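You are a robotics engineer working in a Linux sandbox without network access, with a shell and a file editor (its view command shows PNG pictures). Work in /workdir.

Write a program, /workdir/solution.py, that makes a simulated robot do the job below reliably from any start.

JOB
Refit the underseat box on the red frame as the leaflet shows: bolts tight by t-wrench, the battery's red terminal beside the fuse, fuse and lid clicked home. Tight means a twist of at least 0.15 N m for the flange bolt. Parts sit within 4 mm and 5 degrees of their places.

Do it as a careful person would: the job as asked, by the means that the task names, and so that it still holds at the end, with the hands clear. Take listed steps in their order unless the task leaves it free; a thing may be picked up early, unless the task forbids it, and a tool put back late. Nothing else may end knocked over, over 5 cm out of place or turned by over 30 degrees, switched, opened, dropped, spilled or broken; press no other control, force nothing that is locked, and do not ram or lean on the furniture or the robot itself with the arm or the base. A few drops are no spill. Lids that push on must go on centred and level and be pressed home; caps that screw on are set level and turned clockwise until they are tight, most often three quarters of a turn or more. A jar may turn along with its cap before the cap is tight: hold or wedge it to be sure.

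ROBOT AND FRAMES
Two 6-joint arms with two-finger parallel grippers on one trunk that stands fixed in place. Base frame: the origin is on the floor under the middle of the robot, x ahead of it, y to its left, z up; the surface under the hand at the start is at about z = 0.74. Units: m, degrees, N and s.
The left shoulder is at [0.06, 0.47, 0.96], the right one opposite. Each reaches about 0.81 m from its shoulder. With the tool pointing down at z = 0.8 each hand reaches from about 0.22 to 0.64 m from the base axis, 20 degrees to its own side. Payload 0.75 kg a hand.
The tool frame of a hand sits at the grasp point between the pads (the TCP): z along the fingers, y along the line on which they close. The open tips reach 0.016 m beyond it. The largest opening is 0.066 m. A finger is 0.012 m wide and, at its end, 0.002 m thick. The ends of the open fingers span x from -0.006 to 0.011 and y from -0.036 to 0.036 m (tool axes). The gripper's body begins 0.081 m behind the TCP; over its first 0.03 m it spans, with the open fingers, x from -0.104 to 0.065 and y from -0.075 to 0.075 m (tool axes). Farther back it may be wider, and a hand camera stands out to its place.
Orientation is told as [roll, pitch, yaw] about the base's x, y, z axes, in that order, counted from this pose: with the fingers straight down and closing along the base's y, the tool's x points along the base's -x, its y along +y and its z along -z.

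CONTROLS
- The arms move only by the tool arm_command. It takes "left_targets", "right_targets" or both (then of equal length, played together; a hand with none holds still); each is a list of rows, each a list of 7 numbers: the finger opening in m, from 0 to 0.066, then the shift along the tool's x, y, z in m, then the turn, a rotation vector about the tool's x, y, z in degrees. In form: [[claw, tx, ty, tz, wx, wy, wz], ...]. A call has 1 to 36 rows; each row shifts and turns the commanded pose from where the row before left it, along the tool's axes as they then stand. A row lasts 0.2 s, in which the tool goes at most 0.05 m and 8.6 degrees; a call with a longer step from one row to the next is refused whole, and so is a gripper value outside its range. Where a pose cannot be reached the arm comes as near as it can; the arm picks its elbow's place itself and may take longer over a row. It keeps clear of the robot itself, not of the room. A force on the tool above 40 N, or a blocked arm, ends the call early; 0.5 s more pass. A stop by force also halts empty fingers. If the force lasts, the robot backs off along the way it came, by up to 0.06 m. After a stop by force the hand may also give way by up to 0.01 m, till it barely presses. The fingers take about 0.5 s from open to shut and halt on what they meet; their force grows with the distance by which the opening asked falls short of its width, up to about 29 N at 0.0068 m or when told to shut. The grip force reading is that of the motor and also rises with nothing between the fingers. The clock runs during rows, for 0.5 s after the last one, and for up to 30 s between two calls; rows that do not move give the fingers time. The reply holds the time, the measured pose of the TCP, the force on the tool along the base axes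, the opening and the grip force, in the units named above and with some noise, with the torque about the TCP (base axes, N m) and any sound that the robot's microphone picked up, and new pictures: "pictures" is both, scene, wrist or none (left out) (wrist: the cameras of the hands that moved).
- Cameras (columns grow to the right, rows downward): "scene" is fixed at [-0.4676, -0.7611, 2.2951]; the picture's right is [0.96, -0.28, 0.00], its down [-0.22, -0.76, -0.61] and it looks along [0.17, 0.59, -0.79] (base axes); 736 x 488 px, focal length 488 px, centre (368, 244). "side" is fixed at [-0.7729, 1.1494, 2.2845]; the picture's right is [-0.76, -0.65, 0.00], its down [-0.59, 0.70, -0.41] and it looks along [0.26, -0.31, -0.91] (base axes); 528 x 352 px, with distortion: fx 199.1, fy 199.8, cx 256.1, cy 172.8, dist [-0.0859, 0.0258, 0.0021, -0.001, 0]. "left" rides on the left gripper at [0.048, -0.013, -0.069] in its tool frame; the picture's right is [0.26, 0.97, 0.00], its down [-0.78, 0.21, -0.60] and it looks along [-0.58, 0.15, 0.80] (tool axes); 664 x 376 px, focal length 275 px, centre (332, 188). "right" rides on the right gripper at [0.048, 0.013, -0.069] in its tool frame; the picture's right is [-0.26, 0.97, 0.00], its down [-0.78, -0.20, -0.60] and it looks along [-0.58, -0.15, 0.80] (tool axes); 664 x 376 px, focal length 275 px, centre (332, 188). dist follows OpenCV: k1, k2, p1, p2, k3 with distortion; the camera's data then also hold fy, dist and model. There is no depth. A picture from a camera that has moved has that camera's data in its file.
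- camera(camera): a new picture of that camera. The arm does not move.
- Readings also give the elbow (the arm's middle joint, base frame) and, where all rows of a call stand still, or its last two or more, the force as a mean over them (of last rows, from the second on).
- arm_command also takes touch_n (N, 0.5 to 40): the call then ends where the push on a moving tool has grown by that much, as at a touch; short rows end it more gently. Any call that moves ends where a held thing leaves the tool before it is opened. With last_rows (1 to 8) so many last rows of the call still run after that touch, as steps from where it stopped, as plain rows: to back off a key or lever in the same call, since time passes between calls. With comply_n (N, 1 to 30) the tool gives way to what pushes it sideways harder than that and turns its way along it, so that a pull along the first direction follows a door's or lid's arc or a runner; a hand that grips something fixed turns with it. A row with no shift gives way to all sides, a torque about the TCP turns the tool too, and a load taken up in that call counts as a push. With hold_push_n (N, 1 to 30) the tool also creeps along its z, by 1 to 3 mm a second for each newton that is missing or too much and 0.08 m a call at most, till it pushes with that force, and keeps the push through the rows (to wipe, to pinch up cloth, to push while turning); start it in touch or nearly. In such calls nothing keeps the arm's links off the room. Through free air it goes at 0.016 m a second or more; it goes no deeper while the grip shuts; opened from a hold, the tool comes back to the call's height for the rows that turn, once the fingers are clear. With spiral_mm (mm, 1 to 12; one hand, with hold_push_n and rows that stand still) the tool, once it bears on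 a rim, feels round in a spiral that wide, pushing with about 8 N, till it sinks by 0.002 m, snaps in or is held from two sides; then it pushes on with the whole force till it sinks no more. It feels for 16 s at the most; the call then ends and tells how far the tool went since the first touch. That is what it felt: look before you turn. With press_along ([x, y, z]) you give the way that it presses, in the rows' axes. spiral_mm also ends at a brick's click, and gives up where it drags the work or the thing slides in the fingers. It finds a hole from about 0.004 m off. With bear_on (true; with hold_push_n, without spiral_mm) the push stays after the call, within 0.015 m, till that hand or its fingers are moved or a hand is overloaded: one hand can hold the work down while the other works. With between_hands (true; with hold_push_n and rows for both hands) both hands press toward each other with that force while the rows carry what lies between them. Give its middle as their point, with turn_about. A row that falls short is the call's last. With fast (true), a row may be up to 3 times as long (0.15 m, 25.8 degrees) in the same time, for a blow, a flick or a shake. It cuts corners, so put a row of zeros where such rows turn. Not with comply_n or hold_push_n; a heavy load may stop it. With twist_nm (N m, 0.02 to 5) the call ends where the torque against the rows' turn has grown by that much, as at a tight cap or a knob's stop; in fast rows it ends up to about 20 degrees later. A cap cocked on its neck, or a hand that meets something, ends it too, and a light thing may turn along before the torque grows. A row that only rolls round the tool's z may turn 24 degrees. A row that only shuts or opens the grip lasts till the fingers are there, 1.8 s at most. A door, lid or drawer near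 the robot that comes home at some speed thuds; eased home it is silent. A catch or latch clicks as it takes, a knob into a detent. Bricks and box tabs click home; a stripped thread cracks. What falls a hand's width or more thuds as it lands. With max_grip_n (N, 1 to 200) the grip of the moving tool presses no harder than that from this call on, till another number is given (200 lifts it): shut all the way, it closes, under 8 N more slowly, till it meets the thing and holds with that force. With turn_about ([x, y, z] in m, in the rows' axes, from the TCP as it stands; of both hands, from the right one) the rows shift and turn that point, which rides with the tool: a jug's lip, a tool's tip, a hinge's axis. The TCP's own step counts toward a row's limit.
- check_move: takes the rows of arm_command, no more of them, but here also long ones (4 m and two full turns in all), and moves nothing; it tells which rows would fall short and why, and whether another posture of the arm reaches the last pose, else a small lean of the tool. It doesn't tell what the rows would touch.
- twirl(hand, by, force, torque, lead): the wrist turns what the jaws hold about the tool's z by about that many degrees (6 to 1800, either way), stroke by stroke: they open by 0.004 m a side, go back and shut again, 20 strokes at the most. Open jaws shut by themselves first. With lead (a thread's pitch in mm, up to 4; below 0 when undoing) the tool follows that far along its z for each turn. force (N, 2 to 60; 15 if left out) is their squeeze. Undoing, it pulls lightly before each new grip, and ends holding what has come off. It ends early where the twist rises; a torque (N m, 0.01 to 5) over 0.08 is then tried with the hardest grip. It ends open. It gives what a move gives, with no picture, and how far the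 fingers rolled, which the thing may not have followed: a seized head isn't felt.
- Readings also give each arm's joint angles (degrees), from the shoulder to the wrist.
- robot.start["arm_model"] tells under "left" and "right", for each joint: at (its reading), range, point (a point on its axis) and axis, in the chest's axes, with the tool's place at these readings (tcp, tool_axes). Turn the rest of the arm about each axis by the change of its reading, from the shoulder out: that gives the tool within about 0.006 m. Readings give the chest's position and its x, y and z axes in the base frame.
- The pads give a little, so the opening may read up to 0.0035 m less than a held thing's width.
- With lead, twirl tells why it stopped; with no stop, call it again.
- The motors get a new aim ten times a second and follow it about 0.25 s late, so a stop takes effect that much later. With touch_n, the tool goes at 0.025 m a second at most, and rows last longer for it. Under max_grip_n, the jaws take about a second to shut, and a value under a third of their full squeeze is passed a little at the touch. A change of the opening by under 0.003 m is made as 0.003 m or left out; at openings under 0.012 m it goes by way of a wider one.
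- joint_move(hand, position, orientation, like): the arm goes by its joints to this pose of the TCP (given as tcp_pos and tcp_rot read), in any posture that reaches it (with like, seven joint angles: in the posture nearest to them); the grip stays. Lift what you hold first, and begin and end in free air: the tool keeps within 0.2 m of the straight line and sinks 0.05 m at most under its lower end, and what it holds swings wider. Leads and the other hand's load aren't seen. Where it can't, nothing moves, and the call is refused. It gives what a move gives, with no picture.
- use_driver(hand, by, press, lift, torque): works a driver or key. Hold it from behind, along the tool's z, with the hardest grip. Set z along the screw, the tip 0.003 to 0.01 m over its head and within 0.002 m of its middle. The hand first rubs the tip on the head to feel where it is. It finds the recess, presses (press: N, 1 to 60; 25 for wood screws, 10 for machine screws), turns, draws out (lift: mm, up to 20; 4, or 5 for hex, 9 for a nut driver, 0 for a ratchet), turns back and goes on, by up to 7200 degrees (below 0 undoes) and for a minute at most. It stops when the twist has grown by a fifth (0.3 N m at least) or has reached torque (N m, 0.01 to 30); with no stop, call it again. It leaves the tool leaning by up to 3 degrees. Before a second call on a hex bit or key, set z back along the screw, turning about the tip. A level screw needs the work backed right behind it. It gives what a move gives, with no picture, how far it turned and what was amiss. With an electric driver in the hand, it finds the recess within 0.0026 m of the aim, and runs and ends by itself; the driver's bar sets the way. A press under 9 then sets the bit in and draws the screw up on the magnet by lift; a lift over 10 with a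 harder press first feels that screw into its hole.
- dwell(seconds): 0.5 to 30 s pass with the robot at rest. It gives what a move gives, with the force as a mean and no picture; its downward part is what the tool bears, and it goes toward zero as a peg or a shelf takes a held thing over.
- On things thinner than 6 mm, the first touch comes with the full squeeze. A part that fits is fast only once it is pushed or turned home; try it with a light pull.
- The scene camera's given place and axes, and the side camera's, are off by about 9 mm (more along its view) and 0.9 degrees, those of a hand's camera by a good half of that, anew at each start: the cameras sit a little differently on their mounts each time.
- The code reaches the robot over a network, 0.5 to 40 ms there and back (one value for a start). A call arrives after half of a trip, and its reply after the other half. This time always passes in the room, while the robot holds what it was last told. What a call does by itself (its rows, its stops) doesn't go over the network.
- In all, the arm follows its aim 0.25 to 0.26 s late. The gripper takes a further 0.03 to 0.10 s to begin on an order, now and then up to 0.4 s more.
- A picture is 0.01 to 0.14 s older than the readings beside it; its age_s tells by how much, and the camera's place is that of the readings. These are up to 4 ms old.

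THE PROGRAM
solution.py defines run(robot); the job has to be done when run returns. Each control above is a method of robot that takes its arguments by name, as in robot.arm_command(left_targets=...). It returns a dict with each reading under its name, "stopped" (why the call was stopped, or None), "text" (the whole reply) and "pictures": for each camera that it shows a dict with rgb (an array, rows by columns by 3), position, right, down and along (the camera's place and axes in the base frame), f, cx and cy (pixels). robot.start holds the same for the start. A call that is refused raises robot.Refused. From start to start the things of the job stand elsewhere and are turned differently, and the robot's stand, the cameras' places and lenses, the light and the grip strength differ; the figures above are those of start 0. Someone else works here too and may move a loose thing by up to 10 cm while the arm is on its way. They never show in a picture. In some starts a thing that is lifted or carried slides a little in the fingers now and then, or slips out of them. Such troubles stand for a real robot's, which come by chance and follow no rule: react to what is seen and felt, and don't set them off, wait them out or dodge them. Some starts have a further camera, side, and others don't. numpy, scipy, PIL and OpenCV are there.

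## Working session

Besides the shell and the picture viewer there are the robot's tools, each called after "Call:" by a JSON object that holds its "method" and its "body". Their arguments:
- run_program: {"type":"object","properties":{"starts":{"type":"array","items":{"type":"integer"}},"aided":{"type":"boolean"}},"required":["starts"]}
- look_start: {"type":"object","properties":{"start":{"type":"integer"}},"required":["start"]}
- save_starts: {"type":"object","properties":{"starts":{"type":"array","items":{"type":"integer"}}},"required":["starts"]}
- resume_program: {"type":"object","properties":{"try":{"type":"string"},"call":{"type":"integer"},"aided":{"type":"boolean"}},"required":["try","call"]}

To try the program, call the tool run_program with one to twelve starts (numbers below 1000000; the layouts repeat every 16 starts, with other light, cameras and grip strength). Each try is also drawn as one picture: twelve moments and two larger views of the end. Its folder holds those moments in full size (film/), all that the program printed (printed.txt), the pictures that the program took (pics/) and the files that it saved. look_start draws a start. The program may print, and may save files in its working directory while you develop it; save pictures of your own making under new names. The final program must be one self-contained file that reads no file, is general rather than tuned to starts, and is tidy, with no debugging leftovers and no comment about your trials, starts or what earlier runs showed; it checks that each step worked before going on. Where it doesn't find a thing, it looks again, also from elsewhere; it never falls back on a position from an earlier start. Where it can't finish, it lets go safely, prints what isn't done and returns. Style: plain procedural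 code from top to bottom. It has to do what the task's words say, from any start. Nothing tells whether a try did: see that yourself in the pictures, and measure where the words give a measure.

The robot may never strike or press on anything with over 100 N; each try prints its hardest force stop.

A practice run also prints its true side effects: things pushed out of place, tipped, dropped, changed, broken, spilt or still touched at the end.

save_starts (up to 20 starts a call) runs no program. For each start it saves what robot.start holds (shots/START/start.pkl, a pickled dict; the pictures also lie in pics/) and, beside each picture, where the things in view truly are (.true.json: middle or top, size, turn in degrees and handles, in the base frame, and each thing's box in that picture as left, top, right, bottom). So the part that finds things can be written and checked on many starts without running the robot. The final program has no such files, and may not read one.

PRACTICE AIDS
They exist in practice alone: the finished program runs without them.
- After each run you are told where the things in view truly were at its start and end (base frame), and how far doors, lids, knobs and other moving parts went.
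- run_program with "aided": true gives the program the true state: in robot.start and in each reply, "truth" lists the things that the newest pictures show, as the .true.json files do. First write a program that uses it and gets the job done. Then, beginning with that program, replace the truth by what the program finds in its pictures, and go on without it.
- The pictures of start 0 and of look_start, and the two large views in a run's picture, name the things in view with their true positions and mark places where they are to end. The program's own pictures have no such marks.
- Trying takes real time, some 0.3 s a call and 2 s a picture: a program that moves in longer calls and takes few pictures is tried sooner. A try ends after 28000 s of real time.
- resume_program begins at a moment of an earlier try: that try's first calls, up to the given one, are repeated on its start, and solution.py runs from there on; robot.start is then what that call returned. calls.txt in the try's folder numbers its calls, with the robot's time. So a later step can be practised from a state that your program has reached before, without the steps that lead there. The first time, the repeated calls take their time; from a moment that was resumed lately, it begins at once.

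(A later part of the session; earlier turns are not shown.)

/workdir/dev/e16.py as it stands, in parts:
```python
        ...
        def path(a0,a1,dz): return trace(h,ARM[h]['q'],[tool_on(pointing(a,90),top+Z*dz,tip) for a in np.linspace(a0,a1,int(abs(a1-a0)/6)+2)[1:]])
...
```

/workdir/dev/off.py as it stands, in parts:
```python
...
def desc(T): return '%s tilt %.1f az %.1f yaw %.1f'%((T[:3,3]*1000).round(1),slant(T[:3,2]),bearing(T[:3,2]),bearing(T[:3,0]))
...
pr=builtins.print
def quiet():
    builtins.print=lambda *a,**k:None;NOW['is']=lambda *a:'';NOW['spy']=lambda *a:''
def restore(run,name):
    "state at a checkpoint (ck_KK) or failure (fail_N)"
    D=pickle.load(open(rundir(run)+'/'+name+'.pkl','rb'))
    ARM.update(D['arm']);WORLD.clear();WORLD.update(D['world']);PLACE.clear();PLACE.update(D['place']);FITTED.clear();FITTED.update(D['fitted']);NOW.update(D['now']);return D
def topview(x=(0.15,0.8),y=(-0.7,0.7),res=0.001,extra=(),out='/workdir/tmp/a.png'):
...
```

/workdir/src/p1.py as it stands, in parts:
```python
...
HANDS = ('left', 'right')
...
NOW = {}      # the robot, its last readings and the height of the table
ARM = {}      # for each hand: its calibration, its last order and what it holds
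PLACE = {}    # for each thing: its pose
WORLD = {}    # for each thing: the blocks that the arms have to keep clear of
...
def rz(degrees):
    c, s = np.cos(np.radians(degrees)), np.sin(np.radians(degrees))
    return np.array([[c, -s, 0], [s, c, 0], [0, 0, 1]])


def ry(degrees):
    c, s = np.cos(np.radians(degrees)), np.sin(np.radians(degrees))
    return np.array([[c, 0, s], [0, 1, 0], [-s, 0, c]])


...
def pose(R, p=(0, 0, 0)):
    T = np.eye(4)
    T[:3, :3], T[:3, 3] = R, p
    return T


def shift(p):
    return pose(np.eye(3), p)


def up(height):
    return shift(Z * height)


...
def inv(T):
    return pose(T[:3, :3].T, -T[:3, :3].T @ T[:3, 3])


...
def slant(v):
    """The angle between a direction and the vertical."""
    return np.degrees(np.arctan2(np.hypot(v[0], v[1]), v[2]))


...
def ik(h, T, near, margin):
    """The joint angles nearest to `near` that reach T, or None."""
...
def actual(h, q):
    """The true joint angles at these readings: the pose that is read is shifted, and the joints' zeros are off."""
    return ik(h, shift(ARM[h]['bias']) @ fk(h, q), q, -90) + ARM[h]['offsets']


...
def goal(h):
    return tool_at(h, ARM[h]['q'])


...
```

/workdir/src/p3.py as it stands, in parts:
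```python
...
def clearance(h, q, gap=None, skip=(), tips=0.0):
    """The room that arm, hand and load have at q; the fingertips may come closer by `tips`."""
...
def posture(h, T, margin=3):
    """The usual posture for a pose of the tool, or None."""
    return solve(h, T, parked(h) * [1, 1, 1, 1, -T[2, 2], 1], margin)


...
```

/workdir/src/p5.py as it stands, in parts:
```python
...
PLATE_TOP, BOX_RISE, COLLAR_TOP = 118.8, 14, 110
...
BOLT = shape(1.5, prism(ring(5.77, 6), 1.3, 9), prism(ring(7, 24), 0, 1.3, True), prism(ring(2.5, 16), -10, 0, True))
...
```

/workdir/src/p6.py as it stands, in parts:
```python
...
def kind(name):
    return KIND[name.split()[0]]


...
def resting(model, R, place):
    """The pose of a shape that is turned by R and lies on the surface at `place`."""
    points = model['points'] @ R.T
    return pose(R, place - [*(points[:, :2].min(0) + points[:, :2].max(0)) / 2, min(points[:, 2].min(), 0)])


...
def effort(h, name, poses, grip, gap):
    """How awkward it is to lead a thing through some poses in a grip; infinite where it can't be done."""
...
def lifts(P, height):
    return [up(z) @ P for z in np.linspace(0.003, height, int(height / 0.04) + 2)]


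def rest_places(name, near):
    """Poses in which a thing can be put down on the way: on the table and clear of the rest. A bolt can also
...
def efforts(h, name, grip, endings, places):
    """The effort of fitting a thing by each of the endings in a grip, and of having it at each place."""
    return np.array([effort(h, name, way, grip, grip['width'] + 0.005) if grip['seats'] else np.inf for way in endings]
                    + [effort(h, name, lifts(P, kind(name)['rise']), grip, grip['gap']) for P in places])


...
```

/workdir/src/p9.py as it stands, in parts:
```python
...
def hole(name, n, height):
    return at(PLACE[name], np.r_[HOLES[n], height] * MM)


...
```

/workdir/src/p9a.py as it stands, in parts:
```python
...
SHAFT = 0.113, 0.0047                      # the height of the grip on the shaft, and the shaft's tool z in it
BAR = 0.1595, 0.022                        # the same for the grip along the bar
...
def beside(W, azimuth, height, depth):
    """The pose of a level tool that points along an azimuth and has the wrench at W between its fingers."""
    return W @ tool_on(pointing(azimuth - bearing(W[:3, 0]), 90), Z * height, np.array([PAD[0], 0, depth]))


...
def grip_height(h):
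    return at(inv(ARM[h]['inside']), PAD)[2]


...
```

```bash
cd /workdir; export OMP_NUM_THREADS=1; cat > tmp/o1.py <<'E'
import sys;sys.path.insert(0,'/workdir/dev')
from off import *
quiet()
for f in ('fail_1140','fail_1151','fail_1184'):
    D=restore('069_start41',f)
    h='right'
    T=D['loc'][-1][1]['T']
    pr(f,ARM[h]['q'].round(1),actual(h,ARM[h]['q']).round(1),desc(goal(h)),'->',desc(T),ARM[h]['offsets'],ARM[h]['bias'])
    for m in (1.5,-10):
        q=ik(h,inv(ARM[h]['base'])@T,ARM[h]['q'],m);pr(m,q)
    pr(grip_height(h),desc(ARM[h]['inside']))
point=np.r_[PLACE['bolt 3'][:2,3],hole('box',2,COLLAR_TOP)[2]]
for az in range(-26,101,6):
    pr(az,[None if q is None else q.round(0) for q in [posture(h,beside(shift(point),az,*w),-10) for w in (SHAFT,BAR)]])
E
python tmp/o1.py
cat > tmp/o2.py <<'E'
import sys;sys.path.insert(0,'/workdir/dev')
from off import *
quiet()
D=restore('069_start45','fail_517')
name='bolt 4';n=3
seat=shift(hole('box',n,COLLAR_TOP)+0.0048*Z);pr(desc(seat))
stages = (0, 0), (0, 20), (0, 40), (0.03, 40), (0.03, 20), (0.03, 0)
endings = [[up(z) @ seat @ pose(rz(yaw - turn)) for z, turn in stages] for yaw in range(0, 360, 15)]
places=rest_places(name,PLACE[name][:3,3])
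pr(sorted(set(tuple((p[:3,3]*100).round()) for p in places)))
for h in HANDS:
    for g in kind(name)['grips']:
        e=efforts(h,name,g,endings,places)
        pr(h,g['seats'],'%.0f'%slant(g['tool'][:3,2]),'end %.1f'%e[:24].min(),'places',np.isfinite(e[24:]).sum(),e[24:].min().round(1))
pr({h:(ARM[h]['offsets'],ARM[h]['bias']) for h in HANDS})
topview()
E
python tmp/o2.py
```

```text
fail_1140 [ 60.3  15.2 166.2  38.7 -98.9   3.6] [  62.    16.   166.    41.2 -100.     1.5] [ 305.1 -284.9  961. ] tilt 81.7 az 21.0 yaw 23.0 -> [ 304.8 -285.1  948.4] tilt 81.3 az 21.6 yaw 24.0 [-0.1496  0.2859 -0.8527  0.4596 -0.2813 -2.9267] [-0.0056 -0.0015 -0.001 ]
1.5 None
-10 [  61.4093   22.0955  165.5756   40.8688 -104.6605    5.3088]
0.0806744193587394 [ 80.6  -0.4 -12.1] tilt 81.3 az 179.6 yaw 77.4
fail_1151 [ 14.9  13.6 166.7 -36.  -98.    3.8] [ 14.7  14.4 166.9 -35.6 -99.5  -0.1] [ 307.6 -286.1  964.8] tilt 81.6 az 50.2 yaw 56.2 -> [ 306.9 -285.8  951.9] tilt 81.1 az 50.8 yaw 54.4 [-0.1496  0.2859 -0.8527  0.4596 -0.2813 -2.9267] [-0.0056 -0.0015 -0.001 ]
1.5 None
-10 [  14.2914   20.895   166.077   -37.4297 -104.5256   -3.8979]
0.08140690035329147 [ 81.2  -0.2 -13.2] tilt 81.1 az 179.4 yaw 77.2
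fail_1184 [ 14.2  13.  166.6 -37.6 -97.8   3.2] [ 14.   13.8 166.8 -37.3 -99.3  -0.7] [ 305.8 -285.2  967.4] tilt 81.2 az 51.3 yaw 50.3 -> [ 306.2 -285.7  952.3] tilt 81.4 az 50.7 yaw 50.6 [-0.1496  0.2859 -0.8527  0.4596 -0.2813 -2.9267] [-0.0056 -0.0015 -0.001 ]
1.5 None
-10 [  14.4785   20.295   166.3429  -37.0622 -103.9743   -4.2298]
0.08176700973491696 [ 81.7   0.1 -12.4] tilt 81.4 az -180.0 yaw 78.3
-26 [array([ 76.,  14., 136., 100., -96., -27.]), array([  80.,    6.,  134.,  101., -100.,  -37.])]
-20 [array([ 77.,  11., 141.,  95., -93., -26.]), array([ 81.,   2., 138.,  98., -97., -36.])]
-14 [array([ 77.,   9., 145.,  91., -90., -24.]), array([ 82.,  -1., 143.,  94., -93., -36.])]
-8 [array([ 77.,   6., 149.,  85., -88., -22.]), array([ 82.,  -5., 148.,  89., -90., -35.])]
-2 [array([ 76.,   4., 154.,  79., -85., -20.]), array([ 81.,  -9., 152.,  84., -86., -34.])]
4 [array([ 75.,   1., 158.,  71., -83., -18.]), array([ 80., -13., 156.,  78., -81., -33.])]
10 [array([ 72.,  -1., 162.,  63., -80., -15.]), array([ 77., -18., 160.,  71., -76., -33.])]
16 [array([ 67.,  -4., 165.,  52., -78., -12.]), array([ 73., -22., 164.,  62., -70., -31.])]
22 [array([ 60.,  -6., 168.,  39., -75.,  -9.]), array([ 66., -27., 167.,  51., -62., -28.])]
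28 [array([ 52.,  -8., 170.,  24., -73.,  -5.]), array([ 56., -31., 169.,  35., -53., -20.])]
34 [array([ 41.,  -9., 171.,   7., -72.,   1.]), array([ 43., -34., 171.,  11., -47.,  -5.])]
40 [array([ 30.,  -8., 171., -11., -72.,   6.]), array([ 28., -34., 170., -17., -47.,  14.])]
46 [array([ 20.,  -7., 170., -28., -73.,  11.]), array([ 15., -31., 169., -39., -55.,  28.])]
52 [array([ 11.,  -6., 167., -43., -76.,  15.]), array([  6., -26., 167., -55., -63.,  34.])]
58 [array([  5.,  -4., 164., -55., -78.,  19.]), array([ -1., -22., 163., -65., -71.,  37.])]
64 [array([  1.,  -1., 161., -65., -81.,  22.]), array([ -5., -17., 160., -74., -77.,  38.])]
70 [array([ -2.,   1., 157., -74., -83.,  24.]), array([ -7., -12., 156., -80., -82.,  39.])]
76 [array([ -3.,   4., 153., -81., -86.,  26.]), array([ -8.,  -8., 151., -86., -86.,  40.])]
82 [array([ -4.,   6., 149., -87., -88.,  28.]), array([ -9.,  -4., 147., -91., -90.,  41.])]
88 [array([ -4.,   9., 144., -93., -91.,  30.]), array([ -8.,  -1., 142., -95., -94.,  42.])]
94 [array([ -4.,  11., 140., -97., -94.,  32.]), array([ -7.,   3., 138., -99., -97.,  42.])]
100 [array([  -3.,   14.,  135., -102.,  -96.,   34.]), array([  -6.,    6.,  133., -103., -100.,   43.])]
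[ 579.2 -132.3  868.7] tilt 0.0 az 0.0 yaw 0.0
[(np.float64(28.0), np.float64(-0.0), np.float64(75.0)), (np.float64(47.0), np.float64(-13.0), np.float64(87.0)), (np.float64(48.0), np.float64(38.0), np.float64(75.0)), (np.float64(48.0), np.float64(39.0), np.float64(75.0)), (np.float64(49.0), np.float64(38.0), np.float64(75.0)), (np.float64(49.0), np.float64(39.0), np.float64(75.0)), (np.float64(50.0), np.float64(23.0), np.float64(87.0))]
left True 158 end inf places 0 inf
left True 145 end inf places 0 inf
left True 132 end inf places 0 inf
left True 125 end inf places 2 1.0
left True 120 end inf places 2 0.8
left True 117 end inf places 7 0.7
left False 145 end inf places 0 inf
left False 145 end inf places 0 inf
left False 130 end inf places 0 inf
left False 130 end inf places 1 3.2
left False 117 end inf places 7 0.8
left False 117 end inf places 7 0.7
left False 100 end inf places 12 0.7
left False 100 end inf places 14 0.7
left False 87 end inf places 20 0.7
left False 87 end inf places 33 0.7
left False 74 end inf places 33 0.7
left False 74 end inf places 35 0.7
left False 60 end inf places 43 0.7
left False 60 end inf places 36 0.7
left False 43 end inf places 27 0.7
left False 43 end inf places 25 0.7
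left False 30 end inf places 22 0.7
left False 30 end inf places 20 0.8
left False 115 end inf places 7 1.8
left False 115 end inf places 7 1.7
left False 100 end inf places 12 1.7
left False 100 end inf places 14 1.7
left False 87 end inf places 20 1.7
left False 87 end inf places 33 1.7
left False 74 end inf places 33 1.7
left False 74 end inf places 35 1.7
left False 60 end inf places 45 1.7
left False 60 end inf places 36 1.7
left False 43 end inf places 27 1.7
left False 43 end inf places 25 1.7
left False 30 end inf places 22 1.7
left False 30 end inf places 20 1.8
left False 100 end inf places 12 2.2
left False 100 end inf places 17 2.2
left False 74 end inf places 35 2.2
left False 74 end inf places 32 2.2
left False 52 end inf places 32 2.2
left False 52 end inf places 29 2.2
left False 32 end inf places 21 2.2
left False 32 end inf places 21 2.2
left False 90 end inf places 13 3.8
left False 90 end inf places 17 3.8
left False 90 end inf places 18 2.4
left False 90 end inf places 18 2.4
left False 90 end inf places 14 3.8
left False 90 end inf places 10 3.8
right True 158 end 0.8 places 0 inf
right True 145 end 1.0 places 0 inf
right True 132 end 1.7 places 0 inf
right True 125 end 1.6 places 0 inf
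right True 120 end 1.6 places 0 inf
right True 117 end 1.5 places 0 inf
right False 145 end inf places 0 inf
right False 145 end inf places 0 inf
right False 130 end inf places 0 inf
right False 130 end inf places 0 inf
right False 117 end inf places 0 inf
right False 117 end inf places 0 inf
right False 100 end inf places 1 8.3
right False 100 end inf places 2 4.4
right False 87 end inf places 4 1.0
right False 87 end inf places 17 0.8
right False 74 end inf places 15 0.7
right False 74 end inf places 17 0.8
right False 60 end inf places 25 0.8
right False 60 end inf places 14 0.9
right False 43 end inf places 11 1.4
right False 43 end inf places 12 1.4
right False 30 end inf places 11 1.1
right False 30 end inf places 11 1.2
right False 115 end inf places 0 inf
right False 115 end inf places 0 inf
right False 100 end inf places 1 9.3
right False 100 end inf places 2 5.4
right False 87 end inf places 4 2.0
right False 87 end inf places 17 1.8
right False 74 end inf places 15 1.7
right False 74 end inf places 17 1.8
right False 60 end inf places 25 1.8
right False 60 end inf places 14 1.9
right False 43 end inf places 11 2.4
right False 43 end inf places 12 2.4
right False 30 end inf places 11 2.1
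right False 30 end inf places 11 2.2
right False 100 end inf places 1 6.0
right False 100 end inf places 3 3.6
right False 74 end inf places 17 2.3
right False 74 end inf places 14 2.2
right False 52 end inf places 13 2.2
right False 52 end inf places 12 2.2
right False 32 end inf places 10 2.2
right False 32 end inf places 11 2.2
right False 90 end inf places 0 inf
right False 90 end inf places 2 4.1
right False 90 end inf places 3 2.5
right False 90 end inf places 3 3.2
right False 90 end inf places 4 3.8
right False 90 end inf places 0 inf
{'left': (array([ 1.5734, -0.1087,  0.1063, -4.9241, -0.7386,  1.1345]), array([-0.0032,  0.0041, -0.0001])), 'right': (array([-0.4126,  0.2168, -0.2294,  1.3563,  0.1373,  2.1449]), array([-0.0011, -0.0016, -0.0009]))}
```

```bash
cd /workdir; export OMP_NUM_THREADS=1; grep -n "spots" src/*.py; cat > tmp/o2.py <<'E'
import sys;sys.path.insert(0,'/workdir/dev')
from off import *
quiet()
D=restore('069_start45','fail_517')
name='bolt 4';n=3
pr(list(WORLD))
topview(extra=[(NOW['spots'],(0,255,0))])
h='right'
for spot in ([0.28,0,0.74],[0.28,-0.05,0.74],[0.28,-0.1,0.74],[0.3,-0.2,0.74],[0.27,0.03,0.74]):
  for g in kind(name)['grips'][3:6]:
    out=[]
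    for yaw in range(0,360,20):
        P=resting(BOLT,rz(yaw)@ry(106),np.array(spot));T=up(0.003)@P@g['tool'];q=posture(h,T)
        if q is not None: out.append((yaw,round(1000*clearance(h,q,g['gap'],(name,'other arm','load'),0.002),1),round(effort(h,name,lifts(P,0.035),g,g['gap']),1)))
    pr(spot,[(a,float(b),float(c)) for a,b,c in out])
E
python tmp/o2.py
```

```text
src/p6.py:140:    spots = NOW['spots'][distances(NOW['spots'], (name, 'table')) > 0.025]
src/p6.py:141:    reach = np.array([np.linalg.norm(spots - SHOULDER[h], axis=1) for h in HANDS])
src/p6.py:142:    room = np.minimum(distances(spots + 0.05 * Z, (name, 'table')), 0.09)
src/p6.py:143:    wishes = [reach.max(0), np.linalg.norm(spots - near, axis=1), *np.abs(reach - 0.55)]
src/p6.py:151:            spot = next((s for s in spots[order] if distances(points + s, (name, 'table')).min() > 0.008), None)
src/p7c.py:147:    NOW['spots'] = lattice((low[0] + 25, high[0] - 25), (low[1] + 25, high[1] - 25), [NOW['table'] / MM] * 2, 15) @ R.T
['room', 'frame', 'battery', 'lid', 'rack', 'wrench', 'stand', 'bolt 4', 'fuse', 'box', 'bolt 1', 'bolt 2', 'bolt 3']
[0.28, 0, 0.74] [(160, -42.3, inf), (180, -44.4, inf), (200, -42.3, inf), (220, -37.1, inf), (240, -23.2, inf), (260, 1.1, 10.0), (280, -1.4, inf), (300, -20.8, inf), (320, -38.5, inf), (340, -37.8, inf)]
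[0.28, 0, 0.74] [(160, -32.4, inf), (180, -36.9, inf), (200, -32.4, inf), (220, -30.7, inf), (240, -20.7, inf), (260, 2.0, 8.3), (280, -2.1, inf), (300, -11.5, inf), (320, -28.5, inf), (340, -38.4, inf)]
[0.28, 0, 0.74] [(140, -28.2, inf), (160, -26.8, inf), (180, -32.1, inf), (200, -26.8, inf), (220, -28.2, inf), (240, -19.0, inf), (260, 2.6, 7.8), (280, -0.9, inf), (300, -8.5, inf), (320, -22.9, inf), (340, -33.2, inf)]
[0.28, -0.05, 0.74] [(140, -37.1, inf), (160, -42.3, inf), (180, -44.4, inf), (200, -42.3, inf), (220, -37.1, inf), (240, -23.2, inf), (260, 1.1, 10.0), (280, -4.5, inf), (300, -20.7, inf), (320, -38.6, inf), (340, -37.7, inf)]
[0.28, -0.05, 0.74] [(0, -44.8, inf), (120, -20.7, inf), (140, -30.7, inf), (160, -32.4, inf), (180, -36.9, inf), (200, -32.4, inf), (220, -30.7, inf), (240, -20.7, inf), (260, 2.0, 7.7), (280, -6.2, inf), (300, -15.5, inf), (320, -28.6, inf), (340, -41.5, inf)]
[0.28, -0.05, 0.74] [(0, -40.0, inf), (120, -19.0, inf), (140, -28.2, inf), (160, -26.8, inf), (180, -32.1, inf), (200, -26.8, inf), (220, -28.2, inf), (240, -19.0, inf), (260, 2.6, 6.8), (280, -4.9, inf), (300, -12.2, inf), (320, -23.3, inf), (340, -36.8, inf)]
[0.28, -0.1, 0.74] [(0, -37.6, inf), (120, -23.2, inf), (140, -37.1, inf), (160, -42.3, inf), (180, -44.4, inf), (200, -42.3, inf), (220, -37.1, inf), (240, -23.2, inf), (260, 1.1, 10.0), (280, -3.3, inf), (300, -4.2, inf), (320, -17.6, inf), (340, -44.3, inf)]
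[0.28, -0.1, 0.74] [(0, -45.1, inf), (20, -40.5, inf), (100, 2.0, 7.7), (120, -20.7, inf), (140, -30.7, inf), (160, -32.4, inf), (180, -36.9, inf), (200, -32.4, inf), (220, -30.7, inf), (240, -20.7, inf), (260, 2.0, 7.7), (280, -3.4, inf), (300, -6.2, inf), (320, -21.8, inf), (340, -45.6, inf)]
[0.28, -0.1, 0.74] [(0, -43.6, inf), (20, -36.1, inf), (40, -22.8, inf), (80, -0.2, inf), (100, 2.6, 6.3), (120, -19.0, inf), (140, -28.2, inf), (160, -26.8, inf), (180, -32.1, inf), (200, -26.8, inf), (220, -28.2, inf), (240, -19.0, inf), (260, 2.6, 6.3), (280, -2.2, inf), (300, -3.5, inf), (320, -23.3, inf), (340, -40.9, inf)]
[0.3, -0.2, 0.74] [(0, -3.9, inf), (20, -32.7, inf), (80, -3.5, inf), (100, -4.1, inf), (120, -6.1, inf), (140, -24.6, inf), (160, -38.8, inf), (180, -42.3, inf), (200, -38.8, inf), (220, -24.6, inf), (240, -6.1, inf), (260, 5.6, 0.6), (280, 5.6, 0.6), (300, 5.6, 0.6), (320, 5.6, 0.6), (340, 2.9, 5.6)]
[0.3, -0.2, 0.74] [(0, -5.9, inf), (20, -23.4, inf), (80, -6.7, inf), (100, -2.1, inf), (120, -0.7, inf), (140, -12.7, inf), (160, -30.2, inf), (180, -32.4, inf), (200, -30.2, inf), (220, -12.7, inf), (240, -0.7, inf), (260, 5.6, 0.7), (280, 5.6, 0.7), (300, 5.6, 0.7), (320, 5.6, 0.7), (340, 0.4, inf)]
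[0.3, -0.2, 0.74] [(0, -8.7, inf), (20, -21.4, inf), (80, -2.6, inf), (100, -2.7, inf), (120, 1.0, 10.4), (140, -8.2, inf), (160, -24.6, inf), (180, -26.8, inf), (200, -24.6, inf), (220, -8.2, inf), (240, 1.0, 10.4), (260, 5.7, 0.7), (280, 5.7, 0.7), (300, 5.7, 0.7), (320, 5.7, 0.7), (340, -0.4, inf)]
[0.27, 0.03, 0.74] [(160, -48.1, inf), (180, -54.4, inf), (200, -48.1, inf), (220, -44.6, inf), (240, -33.2, inf), (260, -8.9, inf), (280, 5.6, 6.7), (300, -16.7, inf), (320, -34.8, inf)]
[0.27, 0.03, 0.74] [(160, -41.1, inf), (180, -46.9, inf), (200, -41.1, inf), (220, -40.7, inf), (240, -30.7, inf), (260, -8.0, inf), (280, 5.6, 4.3), (300, -8.9, inf), (320, -27.3, inf), (340, -28.3, inf)]
[0.27, 0.03, 0.74] [(160, -36.5, inf), (180, -42.1, inf), (200, -36.5, inf), (220, -38.2, inf), (240, -29.0, inf), (260, -7.4, inf), (280, 5.7, 3.1), (300, -2.3, inf), (320, -22.5, inf), (340, -22.8, inf)]
```

View /workdir/tmp/a.png

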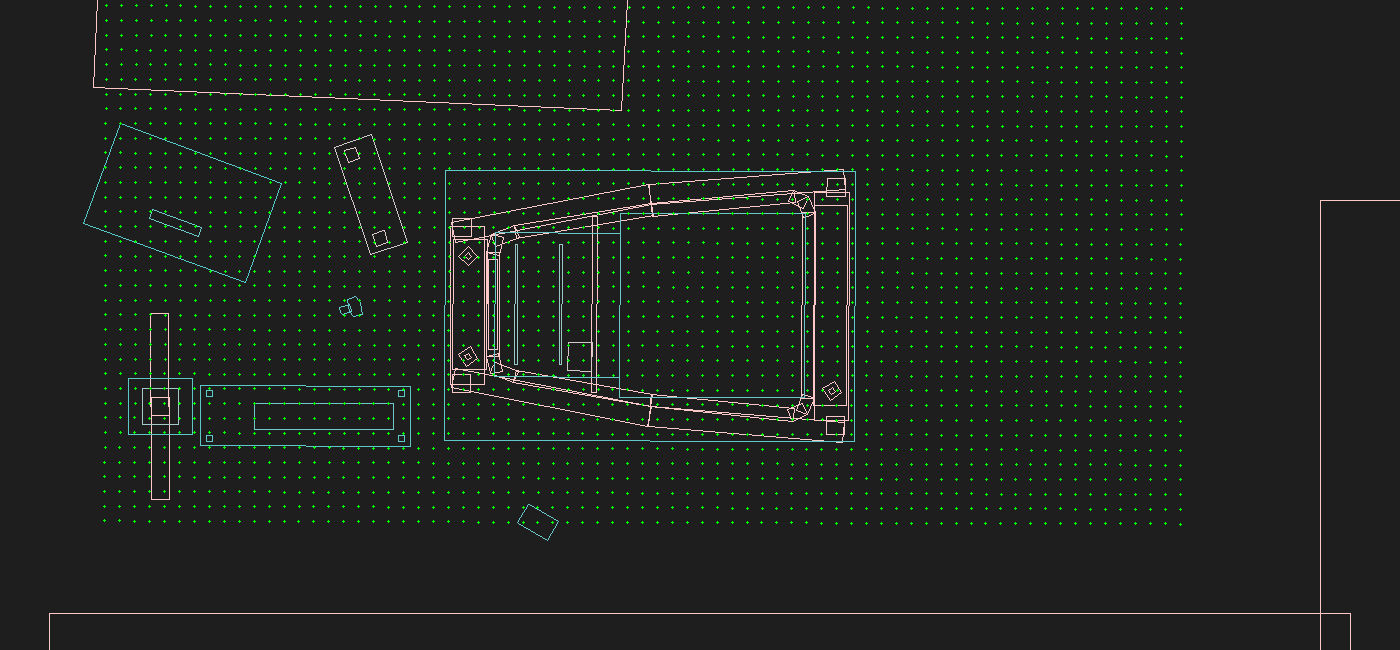

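```bash
cd /workdir; grep -B14 -A8 "^Trouble" runs/069_start38/debug.txt | cut -c1-230; echo ------; grep -v settle runs/069_start42/debug.txt | grep -B32 -A16 "^Trouble" | cut -c1-200
```

```text
   put down lid [575.6 366.5 740. ] tilt 0.0 az 0.0 yaw 140.0
   see lid [577.  366.9 740.1] tilt 0.2 az -60.8 yaw 140.0 0.46 | TRUE off [ 0.1 -0.1  0.1] yaw 140 tilt 0
   pre lid left [565.8 386.1 760.9] tilt 155.1 az -130.3 yaw -129.9 [-0.5 -0.1 -0. ] 0.43 | TRUE off [-0.4 -0.3  0. ] yaw 140 tilt 0
   settle True 2 [ 0.6 -0.   0.1] [-0.2 -0.3 -0.1]
   settle True 0 [-0.4 -0.3  0.5] [-0.1  0.2 -0.3]
   hold lid [ 0.5 -0.5 -0.1] tilt 1.1 az 17.0 yaw 0.6 0.47 0.0109 tilt 1 | TRUE off [-0.4  0.1 -0.6] yaw 140 tilt 0
   hold lid [-0.5 -0.1 -1.2] tilt 1.0 az -109.1 yaw -0.3 0.49 0.0109 tilt 1 | TRUE off [ 1.  -0.5 -1.3] yaw -90 tilt 1
   settle True 4 [ 0.3 -0.1  0.5] [-0.1 -0.  -0.1]
   settle True 2 [-0.1 -0.5  0.1] [-0.   0.   0.2]
   press 4 [545.8 107.2 853.8] tilt 0.4 az 7.7 yaw -90.6 [-5.0, 4.9, 9.4] [0.01, -0.55, -0.11]
   [1471 arm_command] heard: snap
   press 7 [545.8 107.5 853. ] tilt 0.5 az -5.0 yaw -90.6 [-9.6, 8.2, 15.3] [-0.14, -0.49, -0.1]
   [1472 arm_command] stopped in row 2 (left hand): the force on the tool passed its limit at 40 N (the readings are from after the stop); the commanded pose is now the measured one
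 ['traced', 'fit_lid', 'let_go', 'follow', 'send']
Trouble: the left arm was stopped in row 2 (left hand): the force on the tool passed its limit at 40 N (the readings are from after the stop); the commanded pose is now the measured one
== step -1 end call 1476 t 3105.3 cpu 302 pics 381 15:51:13
Done.
RESULT t 3107.2 cpu 302 calls 1478 pics 381 troubles ['the left arm was stopped in row 2 (left hand): the force on the tool p']
------
   enter 0 0 0 [2.3 3.4 9.9] tilt 1.4 az -154.3 yaw 0.5 | TRUE off [-0.8 -1.   4.8] yaw 150 tilt 1
   hold bolt 4 [ 0.3 -0.3 -1.2] tilt 5.7 az 73.0 yaw -0.2 0.4 0.0086 tilt 6 | TRUE off [-1.  -1.7  4. ] yaw 149 tilt 1
   enter -0.6 0 0 [-0.8 -1.   4. ] tilt 0.3 az 139.8 yaw 0.4 | TRUE off [ 0.3 -2.2  2.9] yaw 147 tilt 0
   hold bolt 4 [-1.4 -0.6 -0.4] tilt 4.7 az 56.4 yaw -0.2 0.37 0.0086 tilt 5 | TRUE off [-2.2 -1.8  3.3] yaw 148 tilt 3
   enter -0.6 -1.0 0 [1.5 0.2 8.2] tilt 1.1 az -141.9 yaw 0.2 | TRUE off [-2.1 -2.3  3.1] yaw 148 tilt 9
   hold bolt 4 [-0.1  0.  -0.2] tilt 1.4 az 59.2 yaw -0.0 0.38 0.0086 tilt 2 | TRUE off [-2.6 -2.   3.2] yaw 148 tilt 8
   enter -0.6 1.0 0 [0.7 1.1 7.8] tilt 1.0 az -161.2 yaw 0.0 | TRUE off [-1.4 -2.2  2.7] yaw 148 tilt 9
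   hold bolt 4 [-0.1  0.  -0.2] tilt 1.6 az -22.9 yaw 0.0 0.36 0.0086 tilt 2 | TRUE off [-2.2 -3.1  3.1] yaw 148 tilt 8
   enter 1.1 -0.0 0 [3.1 3.6 7.6] tilt 1.0 az -145.1 yaw 0.3 | TRUE off [-2.1 -2.2  2.5] yaw 149 tilt 9
   hold bolt 4 [ 0.2  0.2 -0.3] tilt 0.2 az 41.7 yaw -0.0 0.39 0.0086 tilt 0 | TRUE off [-2.1 -2.5  2. ] yaw 149 tilt 9
   enter -1.1 -0.0 0 [0.4 0.4 7.1] tilt 1.0 az -169.6 yaw 0.3 | TRUE off [-2.  -2.6  2. ] yaw 149 tilt 10
   hold bolt 4 [ 0.1  0.1 -0.3] tilt 0.5 az 39.2 yaw -0.0 0.38 0.0086 tilt 1 | TRUE off [-1.7 -2.6  2.2] yaw 148 tilt 9
   enter 0.5 -1.0 0 [2.5 0.9 7.4] tilt 0.9 az -155.9 yaw 0.3 | TRUE off [-2.  -2.3  2.3] yaw 149 tilt 11
   hold bolt 4 [ 0.1  0.3 -0.3] tilt 0.9 az -28.1 yaw 0.0 0.38 0.0086 tilt 1 | TRUE off [-2.  -2.2  1.1] yaw 149 tilt 10
   enter 0.6 1.0 0 [1.1 2.9 6.8] tilt 0.9 az -152.4 yaw 0.3 | TRUE off [-1.1 -1.9  1.7] yaw 149 tilt 11
   hold bolt 4 [ 0.1 -0.   0. ] tilt 1.4 az -146.9 yaw -0.0 0.39 0.0086 tilt 1 | TRUE off [-1.2 -2.3  2. ] yaw 148 tilt 10
   enter -2.0 -0.0 0 [-1.6 -1.1  2.9] tilt 0.7 az 143.2 yaw 0.3 | TRUE off [-1.5 -1.9  1.8] yaw 149 tilt 8
   hold bolt 4 [-0.1 -0.1  0.2] tilt 0.3 az 21.0 yaw -0.0 0.39 0.0086 tilt 1 | TRUE off [-1.6 -1.9  1.9] yaw 149 tilt 8
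   hold bolt 4 [ 0.   0.2 -0.2] tilt 0.5 az -21.4 yaw 0.0 0.39 0.0086 tilt 1 | TRUE off [-1.  -2.4  1.9] yaw 149 tilt 8
   enter -1.2 -1.6 0 [-1.2 -1.1  3. ] tilt 0.8 az 147.7 yaw 0.5 | TRUE off [-0.1 -2.2  1.8] yaw 149 tilt 7
   hold bolt 4 [ 1.  -1.2 -0.1] tilt 13.3 az 141.2 yaw 1.5 0.37 0.0086 tilt 13 | TRUE off [ 0.1 -4.1  1.9] yaw 148 tilt 7
   enter 0.4 -1.9 0 [ 4.1 -2.1  5.2] tilt 0.7 az -152.6 yaw -0.2 | TRUE off [-0.  -5.7  0.1] yaw 152 tilt 24
   hold bolt 4 [ 0.   0.9 -0.8] tilt 4.0 az -29.0 yaw 0.1 0.23 0.0086 tilt 4 | TRUE off [ 1.4 -4.9  0.2] yaw 152 tilt 24
   enter 1.8 -0.9 0 [3.5 1.8 5. ] tilt 0.7 az -126.4 yaw 0.2 | TRUE off [ 1.3 -4.  -0.1] yaw 152 tilt 21
   hold bolt 4 [ 0.2  0.4 -0.4] tilt 2.1 az -89.1 yaw 0.0 0.25 0.0086 tilt 2 | TRUE off [ 1.4 -4.9 -0. ] yaw 151 tilt 20
   enter 1.8 0.9 0 [3.  1.4 5.2] tilt 0.6 az -146.3 yaw -0.1 | TRUE off [ 1.8 -4.1  0.1] yaw 151 tilt 19
   hold bolt 4 [ 0.5 -0.2 -0.6] tilt 3.0 az 121.3 yaw 0.1 0.25 0.0086 tilt 3 | TRUE off [ 1.8 -4.8 -0.7] yaw 151 tilt 19
   enter 0.4 1.9 0 [0.9 3.7 4.4] tilt 0.6 az 176.6 yaw 0.3 | TRUE off [ 2.1 -5.1 -0.8] yaw 152 tilt 21
   hold bolt 4 [ 0.3 -0.  -0.3] tilt 2.3 az 146.1 yaw 0.0 0.24 0.0086 tilt 2 | TRUE off [ 2.4 -4.3 -0.4] yaw 151 tilt 22
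   enter -1.2 1.6 0 [-1.6  2.1  3.6] tilt 0.5 az -145.8 yaw 0.3 | TRUE off [ 2.1 -5.2 -1.5] yaw 152 tilt 24
   hold bolt 4 [-0.1  0.8 -0.5] tilt 3.5 az -56.1 yaw 0.1 0.24 0.0086 tilt 3 | TRUE off [ 1.7 -3.9 -1.7] yaw 152 tilt 24
 ['traced', 'start_bolt', 'enter']
Trouble: the bolt 4 does not go in
   put down bolt 4 [ 559.8 -397.5  746.9] tilt 95.2 az -147.6 yaw -1.2
   ring [ 2.1 -1.  -0.7] 0.5
   see bolt 4 [ 559.1 -404.3  747. ] tilt 106.8 az -170.7 yaw -54.8 0.56 | TRUE off [ 0.5 -2.3  0.2] yaw -105 tilt 107
   pre bolt 4 right [ 548.1 -406.1  755.6] tilt 128.2 az 9.3 yaw -170.7 [-0.7 -0.4 -0.1] 0.38 | TRUE off [-0.2 -2.6  0. ] yaw -105 tilt 107
   hold bolt 4 [ 0.4  0.4 -0.3] tilt 1.2 az -47.8 yaw 0.0 0.38 0.0126 tilt 108 | TRUE off [ 0.1 -1.8 -0.5] yaw -101 tilt 105
   hold bolt 4 [ 0.1 -0.2 -0.2] tilt 3.3 az 143.7 yaw 0.1 0.46 0.0126 tilt 4 | TRUE off [ 0.6 -1.4 -0.5] yaw -122 tilt 3
   enter 0 0 0 [0.3 0.6 0.1] tilt 0.2 az 112.6 yaw -0.0 | TRUE off [ 0.7 -1.4 -0.5] yaw -122 tilt 0
   turned [-0.3  0.2 -0.1] tilt 0.4 az -148.8 yaw 50.0 | TRUE off [ 1.  -1.5 -0.7] yaw -162 tilt 0
   started [-1.1  0.2 -0.2] tilt 1.3 az 127.4 yaw 18.9 0.38 | TRUE off [ 0.2 -1.5 -0.8] yaw -162 tilt 0
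== step 7 tightening bolt 1 call 648 t 1328.2 cpu 249 pics 199 15:38:52
   wrench [347.2 390.2 746.7] tilt 0.3 az 87.5 yaw -0.4 0.39 | TRUE off [ 2.2  0.7 -1.3] yaw 0 tilt 0
   stand [346.7 391.  739.6] tilt 0.0 az 0.0 yaw -0.4
   wrench [346.3 389.4 746.9] tilt 0.7 az 41.1 yaw -0.4 0.48 | TRUE off [ 2.   0.  -1.1] yaw 0 tilt 0
   sweep -124.18672039600145 25.813279603998545
   wrench [390.   89.5 939.3] tilt 1.5 az -69.5 yaw 18.4 0.39 | TRUE off [ 0.8 -0.6 -1.7] yaw 19 tilt 2
   feel 1 [-0.1 -1.3  4. ] tilt 0.5 az 114.6 yaw 0.1 | TRUE off [ 1.  -0.8 -2.8] yaw 35 tilt 0
--
   stroke 13 112 114 0.0065
   wrench [ 360.3 -283.2  866.9] tilt 0.3 az -41.4 yaw -148.3 0.55 | TRUE off [ 0.6 -1.5  0.9] yaw -148 tilt 0
   stroke 14 114 114 0.0061
   wrench [ 360.1 -283.4  867.7] tilt 0.8 az -35.5 yaw -83.5 0.55 | TRUE off [ 1.  -2.   1.7] yaw 97 tilt 0
   stroke 15 115 114 0.0079
   wrench [ 360.4 -283.2  866.6] tilt 0.7 az -17.9 yaw -16.4 0.53 | TRUE off [ 0.3 -1.5  0.6] yaw -17 tilt 1
   stroke 16 113 114 0.0068
   wrench [ 360.4 -283.1  866.5] tilt 0.5 az -26.3 yaw -58.0 0.54 | TRUE off [ 1.1 -1.4  0.5] yaw -58 tilt 0
   stroke 17 42 114 0.0058
   wrench [ 360.8 -283.3  865.6] tilt 0.2 az -22.3 yaw -57.7 0.56 | TRUE off [ 1.1 -1.4 -0.4] yaw -58 tilt 0
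   lifted [-25.8  -2.1   0. ] tilt 0.3 az -134.1 yaw -0.1
   wrench [ 361.4 -284.   942.4] tilt 0.3 az 159.3 yaw -118.8 0.38 | TRUE off [ 1.  -0.8  1.4] yaw -118 tilt 1
   feel 1 [-3.  0.  8.] tilt 0.8 az -73.2 yaw 0.4 | TRUE off [ 1.1 -1.   0.3] yaw -142 tilt 0
   watch [ 0.  -0.1 -0.1] 0.16 [np.float64(0.182)]
   wrench [ 359.6 -283.   895.1] tilt 1.1 az -6.6 yaw -112.4 0.49 | TRUE off [ 1.1 -1.2  0.1] yaw -113 tilt 1
   enter 0 0 0 [-0.5  0.3  0.3] tilt 0.4 az -76.8 yaw 0.1 | TRUE off [ 0.6 -1.1  0.6] yaw -113 tilt 0
   wrench [ 360.5 -283.1  866.9] tilt 0.4 az 73.5 yaw -113.2 0.56 | TRUE off [ 1.7 -1.5  0.9] yaw -113 tilt 0
   [1257 arm_command] stopped in row 8 (right hand): the torque grew by the amount asked; the commanded pose is now the measured one
   pulled False 34 55 0.0086 [0.05, -0.11, 0.07]
   wrench [ 361.5 -283.7  867.1] tilt 0.3 az 55.6 yaw -146.2 0.56 | TRUE off [ 1.8 -1.3  1.1] yaw -147 tilt 0
   tight? 1 33
   lifted [-24.4  -0.1  -0.5] tilt 0.1 az 97.0 yaw 0.0
== step 10 tightening bolt 4 call 1271 t 2587.1 cpu 296 pics 336 15:48:36
   sweep -53.36202991752101 96.63797008247899
   wrench [ 528.6 -285.3  920.2] tilt 0.7 az 9.6 yaw -151.5 0.27 | TRUE off [  0.6  -2.2 -28.8] yaw -151 tilt 1
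   wrench [ 525.1 -285.9  916.8] tilt 4.0 az 10.0 yaw -160.6 0.27 | none
   feel 1 [-0.5 -0.2  1. ] tilt 0.1 az -19.8 yaw 0.2 | none
   feel -2 [-0.9  1.3 -1.2] tilt 0.3 az -35.4 yaw -0.1 | none
   feel -5 [-1.3  0.2 -4.3] tilt 0.4 az 7.1 yaw 0.1 | none
   feel -8 [-0.1  0.  -7.8] tilt 0.2 az 35.5 yaw -0.0 | none
   feel -11 [ -0.5  -0.2 -10.7] tilt 0.1 az -14.4 yaw 0.3 | none
 ['traced', 'tighten', 'engage', 'feel_head']
Trouble: the socket does not meet the bolt
   sweep -53.36202991752101 96.63797008247899
   wrench [ 529.1 -285.   978.6] tilt 0.5 az 176.7 yaw -163.6 0.35 | TRUE off [ 5.3 -1.   1.6] yaw -151 tilt 5
   feel 1 [-2.9 -1.4 14.4] tilt 2.0 az -10.2 yaw 0.3 | TRUE off [ 7.7 -3.6  6.5] yaw -176 tilt 4
   watch [3.4 0.2 1.4] 0.16 [np.float64(0.228)]
   wrench [ 541.8 -282.9  901.6] tilt 7.9 az -169.3 yaw -161.1 0.29 | TRUE off [ 7.7 -1.   2.8] yaw -147 tilt 2
   wrench [ 526.3 -284.8  897. ] tilt 1.9 az -154.7 yaw -161.3 0.35 | TRUE off [ 0.8 -2.  -1. ] yaw -147 tilt 2
   enter 0 0 0 [-3.3  0.8  5.7] tilt 1.2 az 4.0 yaw -0.2 | TRUE off [ 1.  -1.9 -1.1] yaw -147 tilt 0
   wrench [ 529.4 -285.4  882.2] tilt 1.1 az 60.5 yaw -161.2 0.41 | TRUE off [ 0.2 -2.  -1.8] yaw -148 tilt 1
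   enter -0.6 0 0 [-3.2 -0.3  7.3] tilt 1.5 az -3.3 yaw 0.3 | TRUE off [ 1.  -1.7 -0.5] yaw -148 tilt 0
   wrench [ 528.1 -285.   883.8] tilt 1.5 az 5.7 yaw -161.4 0.39 | TRUE off [ 1.2 -1.8 -0.2] yaw -148 tilt 2
   enter -0.6 -1.0 0 [-2.7  0.7  6.2] tilt 1.3 az -2.5 yaw -0.0 | TRUE off [ 2.2 -1.8 -0.6] yaw -148 tilt 1
   wrench [ 528.7 -283.7  881.5] tilt 0.2 az -35.6 yaw -160.9 0.39 | TRUE off [ 1.  -1.9 -1.5] yaw -149 tilt 0
   enter -0.6 1.0 0 [-1.8 -0.9  6.9] tilt 1.2 az -0.3 yaw -0.1 | TRUE off [ 1.  -1.6 -0.9] yaw -149 tilt 1
   wrench [ 527.3 -282.4  881.7] tilt 0.9 az -1.1 yaw -161.0 0.4 | TRUE off [ 0.6 -1.4 -2.3] yaw -149 tilt 1
   enter -0.3 0 8 [-2.7 -0.1  6.3] tilt 1.2 az 6.5 yaw 8.1 | TRUE off [ 1.2 -2.2 -0.5] yaw -142 tilt 0
   wrench [ 528.3 -282.4  881.6] tilt 0.7 az -25.9 yaw -153.1 0.39 | TRUE off [ 0.2 -1.8 -1.5] yaw -143 tilt 1
```

```bash
cd /workdir; grep -v settle runs/069_start40/debug.txt | grep -B6 -A14 "^Trouble" | cut -c1-230
```

```text
   ring [-0.   0.8 -0.1] 0.34
   ring [-1.1  0.1 -0.6] 0.3
   see box [ 500.6 -383.6  739.5] tilt 0.2 az -3.2 yaw -77.1 0.57 | TRUE off [0.8 1.4 1.7] yaw -77 tilt 0
   pre box right [ 407.2 -424.2  836.5] tilt 169.1 az 74.0 yaw 98.0 [ 0.4 -1.2  0.1] 0.61 | TRUE off [1.3 0.3 1.8] yaw -77 tilt 0
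   [133 arm_command] stopped in row 7 (right hand): the held thing left the tool; the commanded pose is now the measured one
 ['traced', 'fit_box', 'lower_box', 'fetch', 'take', 'line', 'follow', 'send']
Trouble: the right arm was stopped in row 7 (right hand): the held thing left the tool; the commanded pose is now the measured one
   found box [ 506.4 -387.6  740.1] tilt 0.1 az -0.1 yaw -75.0 0.5
   see box [ 506.2 -387.5  740.2] tilt 0.2 az 23.6 yaw -75.1 0.58 | TRUE off [1.3 0.6 2.4] yaw -75 tilt 0
   pre box right [ 413.6 -428.2  838.1] tilt 159.6 az 87.5 yaw -79.2 [ 0.3 -0.3 -0. ] 0.45 | TRUE off [1.6 0.3 2.4] yaw -75 tilt 0
   hold box [  8.8  -9.5 -12.6] tilt 9.2 az 139.9 yaw 1.6 0.43 0.0037 tilt 9 | TRUE off [1.8 0.4 3.2] yaw -74 tilt 10
   hold box [15.1 -1.  -5.1] tilt 9.9 az 170.3 yaw -0.3 0.42 0.004 tilt 9 | TRUE off [2.9 2.5 2. ] yaw -90 tilt 9
   box at 0.135 [  0.4   1.4 134.7] tilt 0.3 az -126.5 yaw -0.0 strain 9.738666737912503
   hold box [ 0.5 -1.  -0. ] tilt 0.1 az 85.3 yaw 0.2 0.41 0.004 tilt 0 | TRUE off [1.9 1.5 3.4] yaw -90 tilt 0
   box at 0.122 [  0.4   0.4 123.5] tilt 0.1 az 14.7 yaw -0.1 strain 9.769402179921189
   hold box [ 0.7 -0.3 -1. ] tilt 0.5 az 140.0 yaw 0.0 0.43 0.004 tilt 0 | TRUE off [1.9 1.  1.1] yaw -90 tilt 0
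   box at 0.075 [ 0.7  1.3 77.1] tilt 0.4 az -102.5 yaw 0.2 strain 9.88941472575338
   hold box [-0.2  0.4  0.9] tilt 0.4 az -56.3 yaw 0.0 0.43 0.004 tilt 1 | TRUE off [2.2 0.7 2.4] yaw -90 tilt 0
   box at 0.045 [-0.5 -0.5 46.8] tilt 0.1 az 34.3 yaw -0.0 strain 10.034172613981559
   box at 0.025 [-1.4  0.8 25.8] tilt 0.1 az -39.3 yaw 0.2 [0.9, 0.3, -6.8]
   box at 0.006 [-0.7  2.2  9.6] tilt 0.5 az -23.1 yaw -0.2 [-2.4, -1.3, -4.1]
--
   box [444.8   1.7 753.9] tilt 0.2 az 19.9 yaw -90.1 0.49 | TRUE off [0.1 1.7 2.1] yaw -90 tilt 0
   see battery [521.7 268.7 740.1] tilt 0.1 az 152.7 yaw -152.9 0.5 | TRUE off [ 0.6  1.8 -3.6] yaw -153 tilt 0
   see lid [545.6 448.3 740.1] tilt 0.1 az -122.8 yaw 146.1 0.42 | TRUE off [0.7 1.2 0.1] yaw 146 tilt 0
   pre battery left [520.3 271.2 822.1] tilt 179.9 az -27.3 yaw -62.9 [0.4 0.3 0.1] 0.43 | TRUE off [ 1.1  1.9 -3.4] yaw -153 tilt 0
   [1435 arm_command] stopped in row 6 (left hand): the held thing left the tool; the commanded pose is now the measured one
 ['traced', 'fit_battery', 'fetch', 'take', 'line', 'follow', 'send']
Trouble: the left arm was stopped in row 6 (left hand): the held thing left the tool; the commanded pose is now the measured one
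   box [445.5   1.6 753.8] tilt 0.2 az 59.4 yaw -89.9 0.5 | TRUE off [0.6 1.8 2. ] yaw -90 tilt 0
   found battery [524.6 267.8 740.1] tilt 0.1 az -17.1 yaw -154.0 0.47
   see battery [524.3 267.4 740.1] tilt 0.2 az 32.5 yaw -154.0 0.5 | TRUE off [ 0.4  1.5 -3.6] yaw -154 tilt 0
   see lid [546.2 448.4 740.5] tilt 0.1 az -118.5 yaw 146.4 0.48 | TRUE off [1.3 1.3 0.5] yaw 146 tilt 0
   pre battery left [525.7 265.1 822.1] tilt 179.8 az -147.5 yaw 116.0 [ 0.1  0.5 -0. ] 0.45 | TRUE off [ 0.4  2.1 -3.6] yaw -154 tilt 0
   hold battery [ 1.1 -1.6  1.1] tilt 1.1 az 112.8 yaw 0.6 0.5 0.0387 tilt 1 | TRUE off [-0.2  2.7 -2.6] yaw -154 tilt 0
   hold battery [-3.5  2.3 -6.6] tilt 2.2 az -29.0 yaw -0.7 0.51 0.0387 tilt 2 | TRUE off [ 1.1  2.7 -4.1] yaw -90 tilt 1
   enter 0 0 0 [-1.7  1.2 24.3] tilt 0.1 az 40.2 yaw -0.0 | TRUE off [ 0.8  2.4 -3.6] yaw -90 tilt 2
   lowered 0.002 [-1.9  1.   1.6] tilt 0.0 az 138.0 yaw -0.1 | TRUE off [ 1.5  2.6 -3.3] yaw -90 tilt 2
   fitted [-0.5  1.  -0. ] tilt 0.7 az 8.3 yaw 0.2 0.55 | TRUE off [ 0.6  1.6 -3.9] yaw -90 tilt 0
== step 13 the fuse call 1494 t 3114.0 cpu 320 pics 399 15:51:11
   box [445.2   1.5 753.9] tilt 0.2 az 38.9 yaw -90.2 0.5 | TRUE off [0.4 1.7 2.1] yaw -90 tilt 0
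   see fuse [415.4 287.  745.7] tilt 81.4 az -73.8 yaw -74.1 0.91 | TRUE off [1.1 0.9 0.2] yaw 106 tilt 87
   see lid [545.5 448.9 740.7] tilt 0.2 az -116.8 yaw 146.2 0.44 | TRUE off [0.6 1.8 0.7] yaw 146 tilt 0
```

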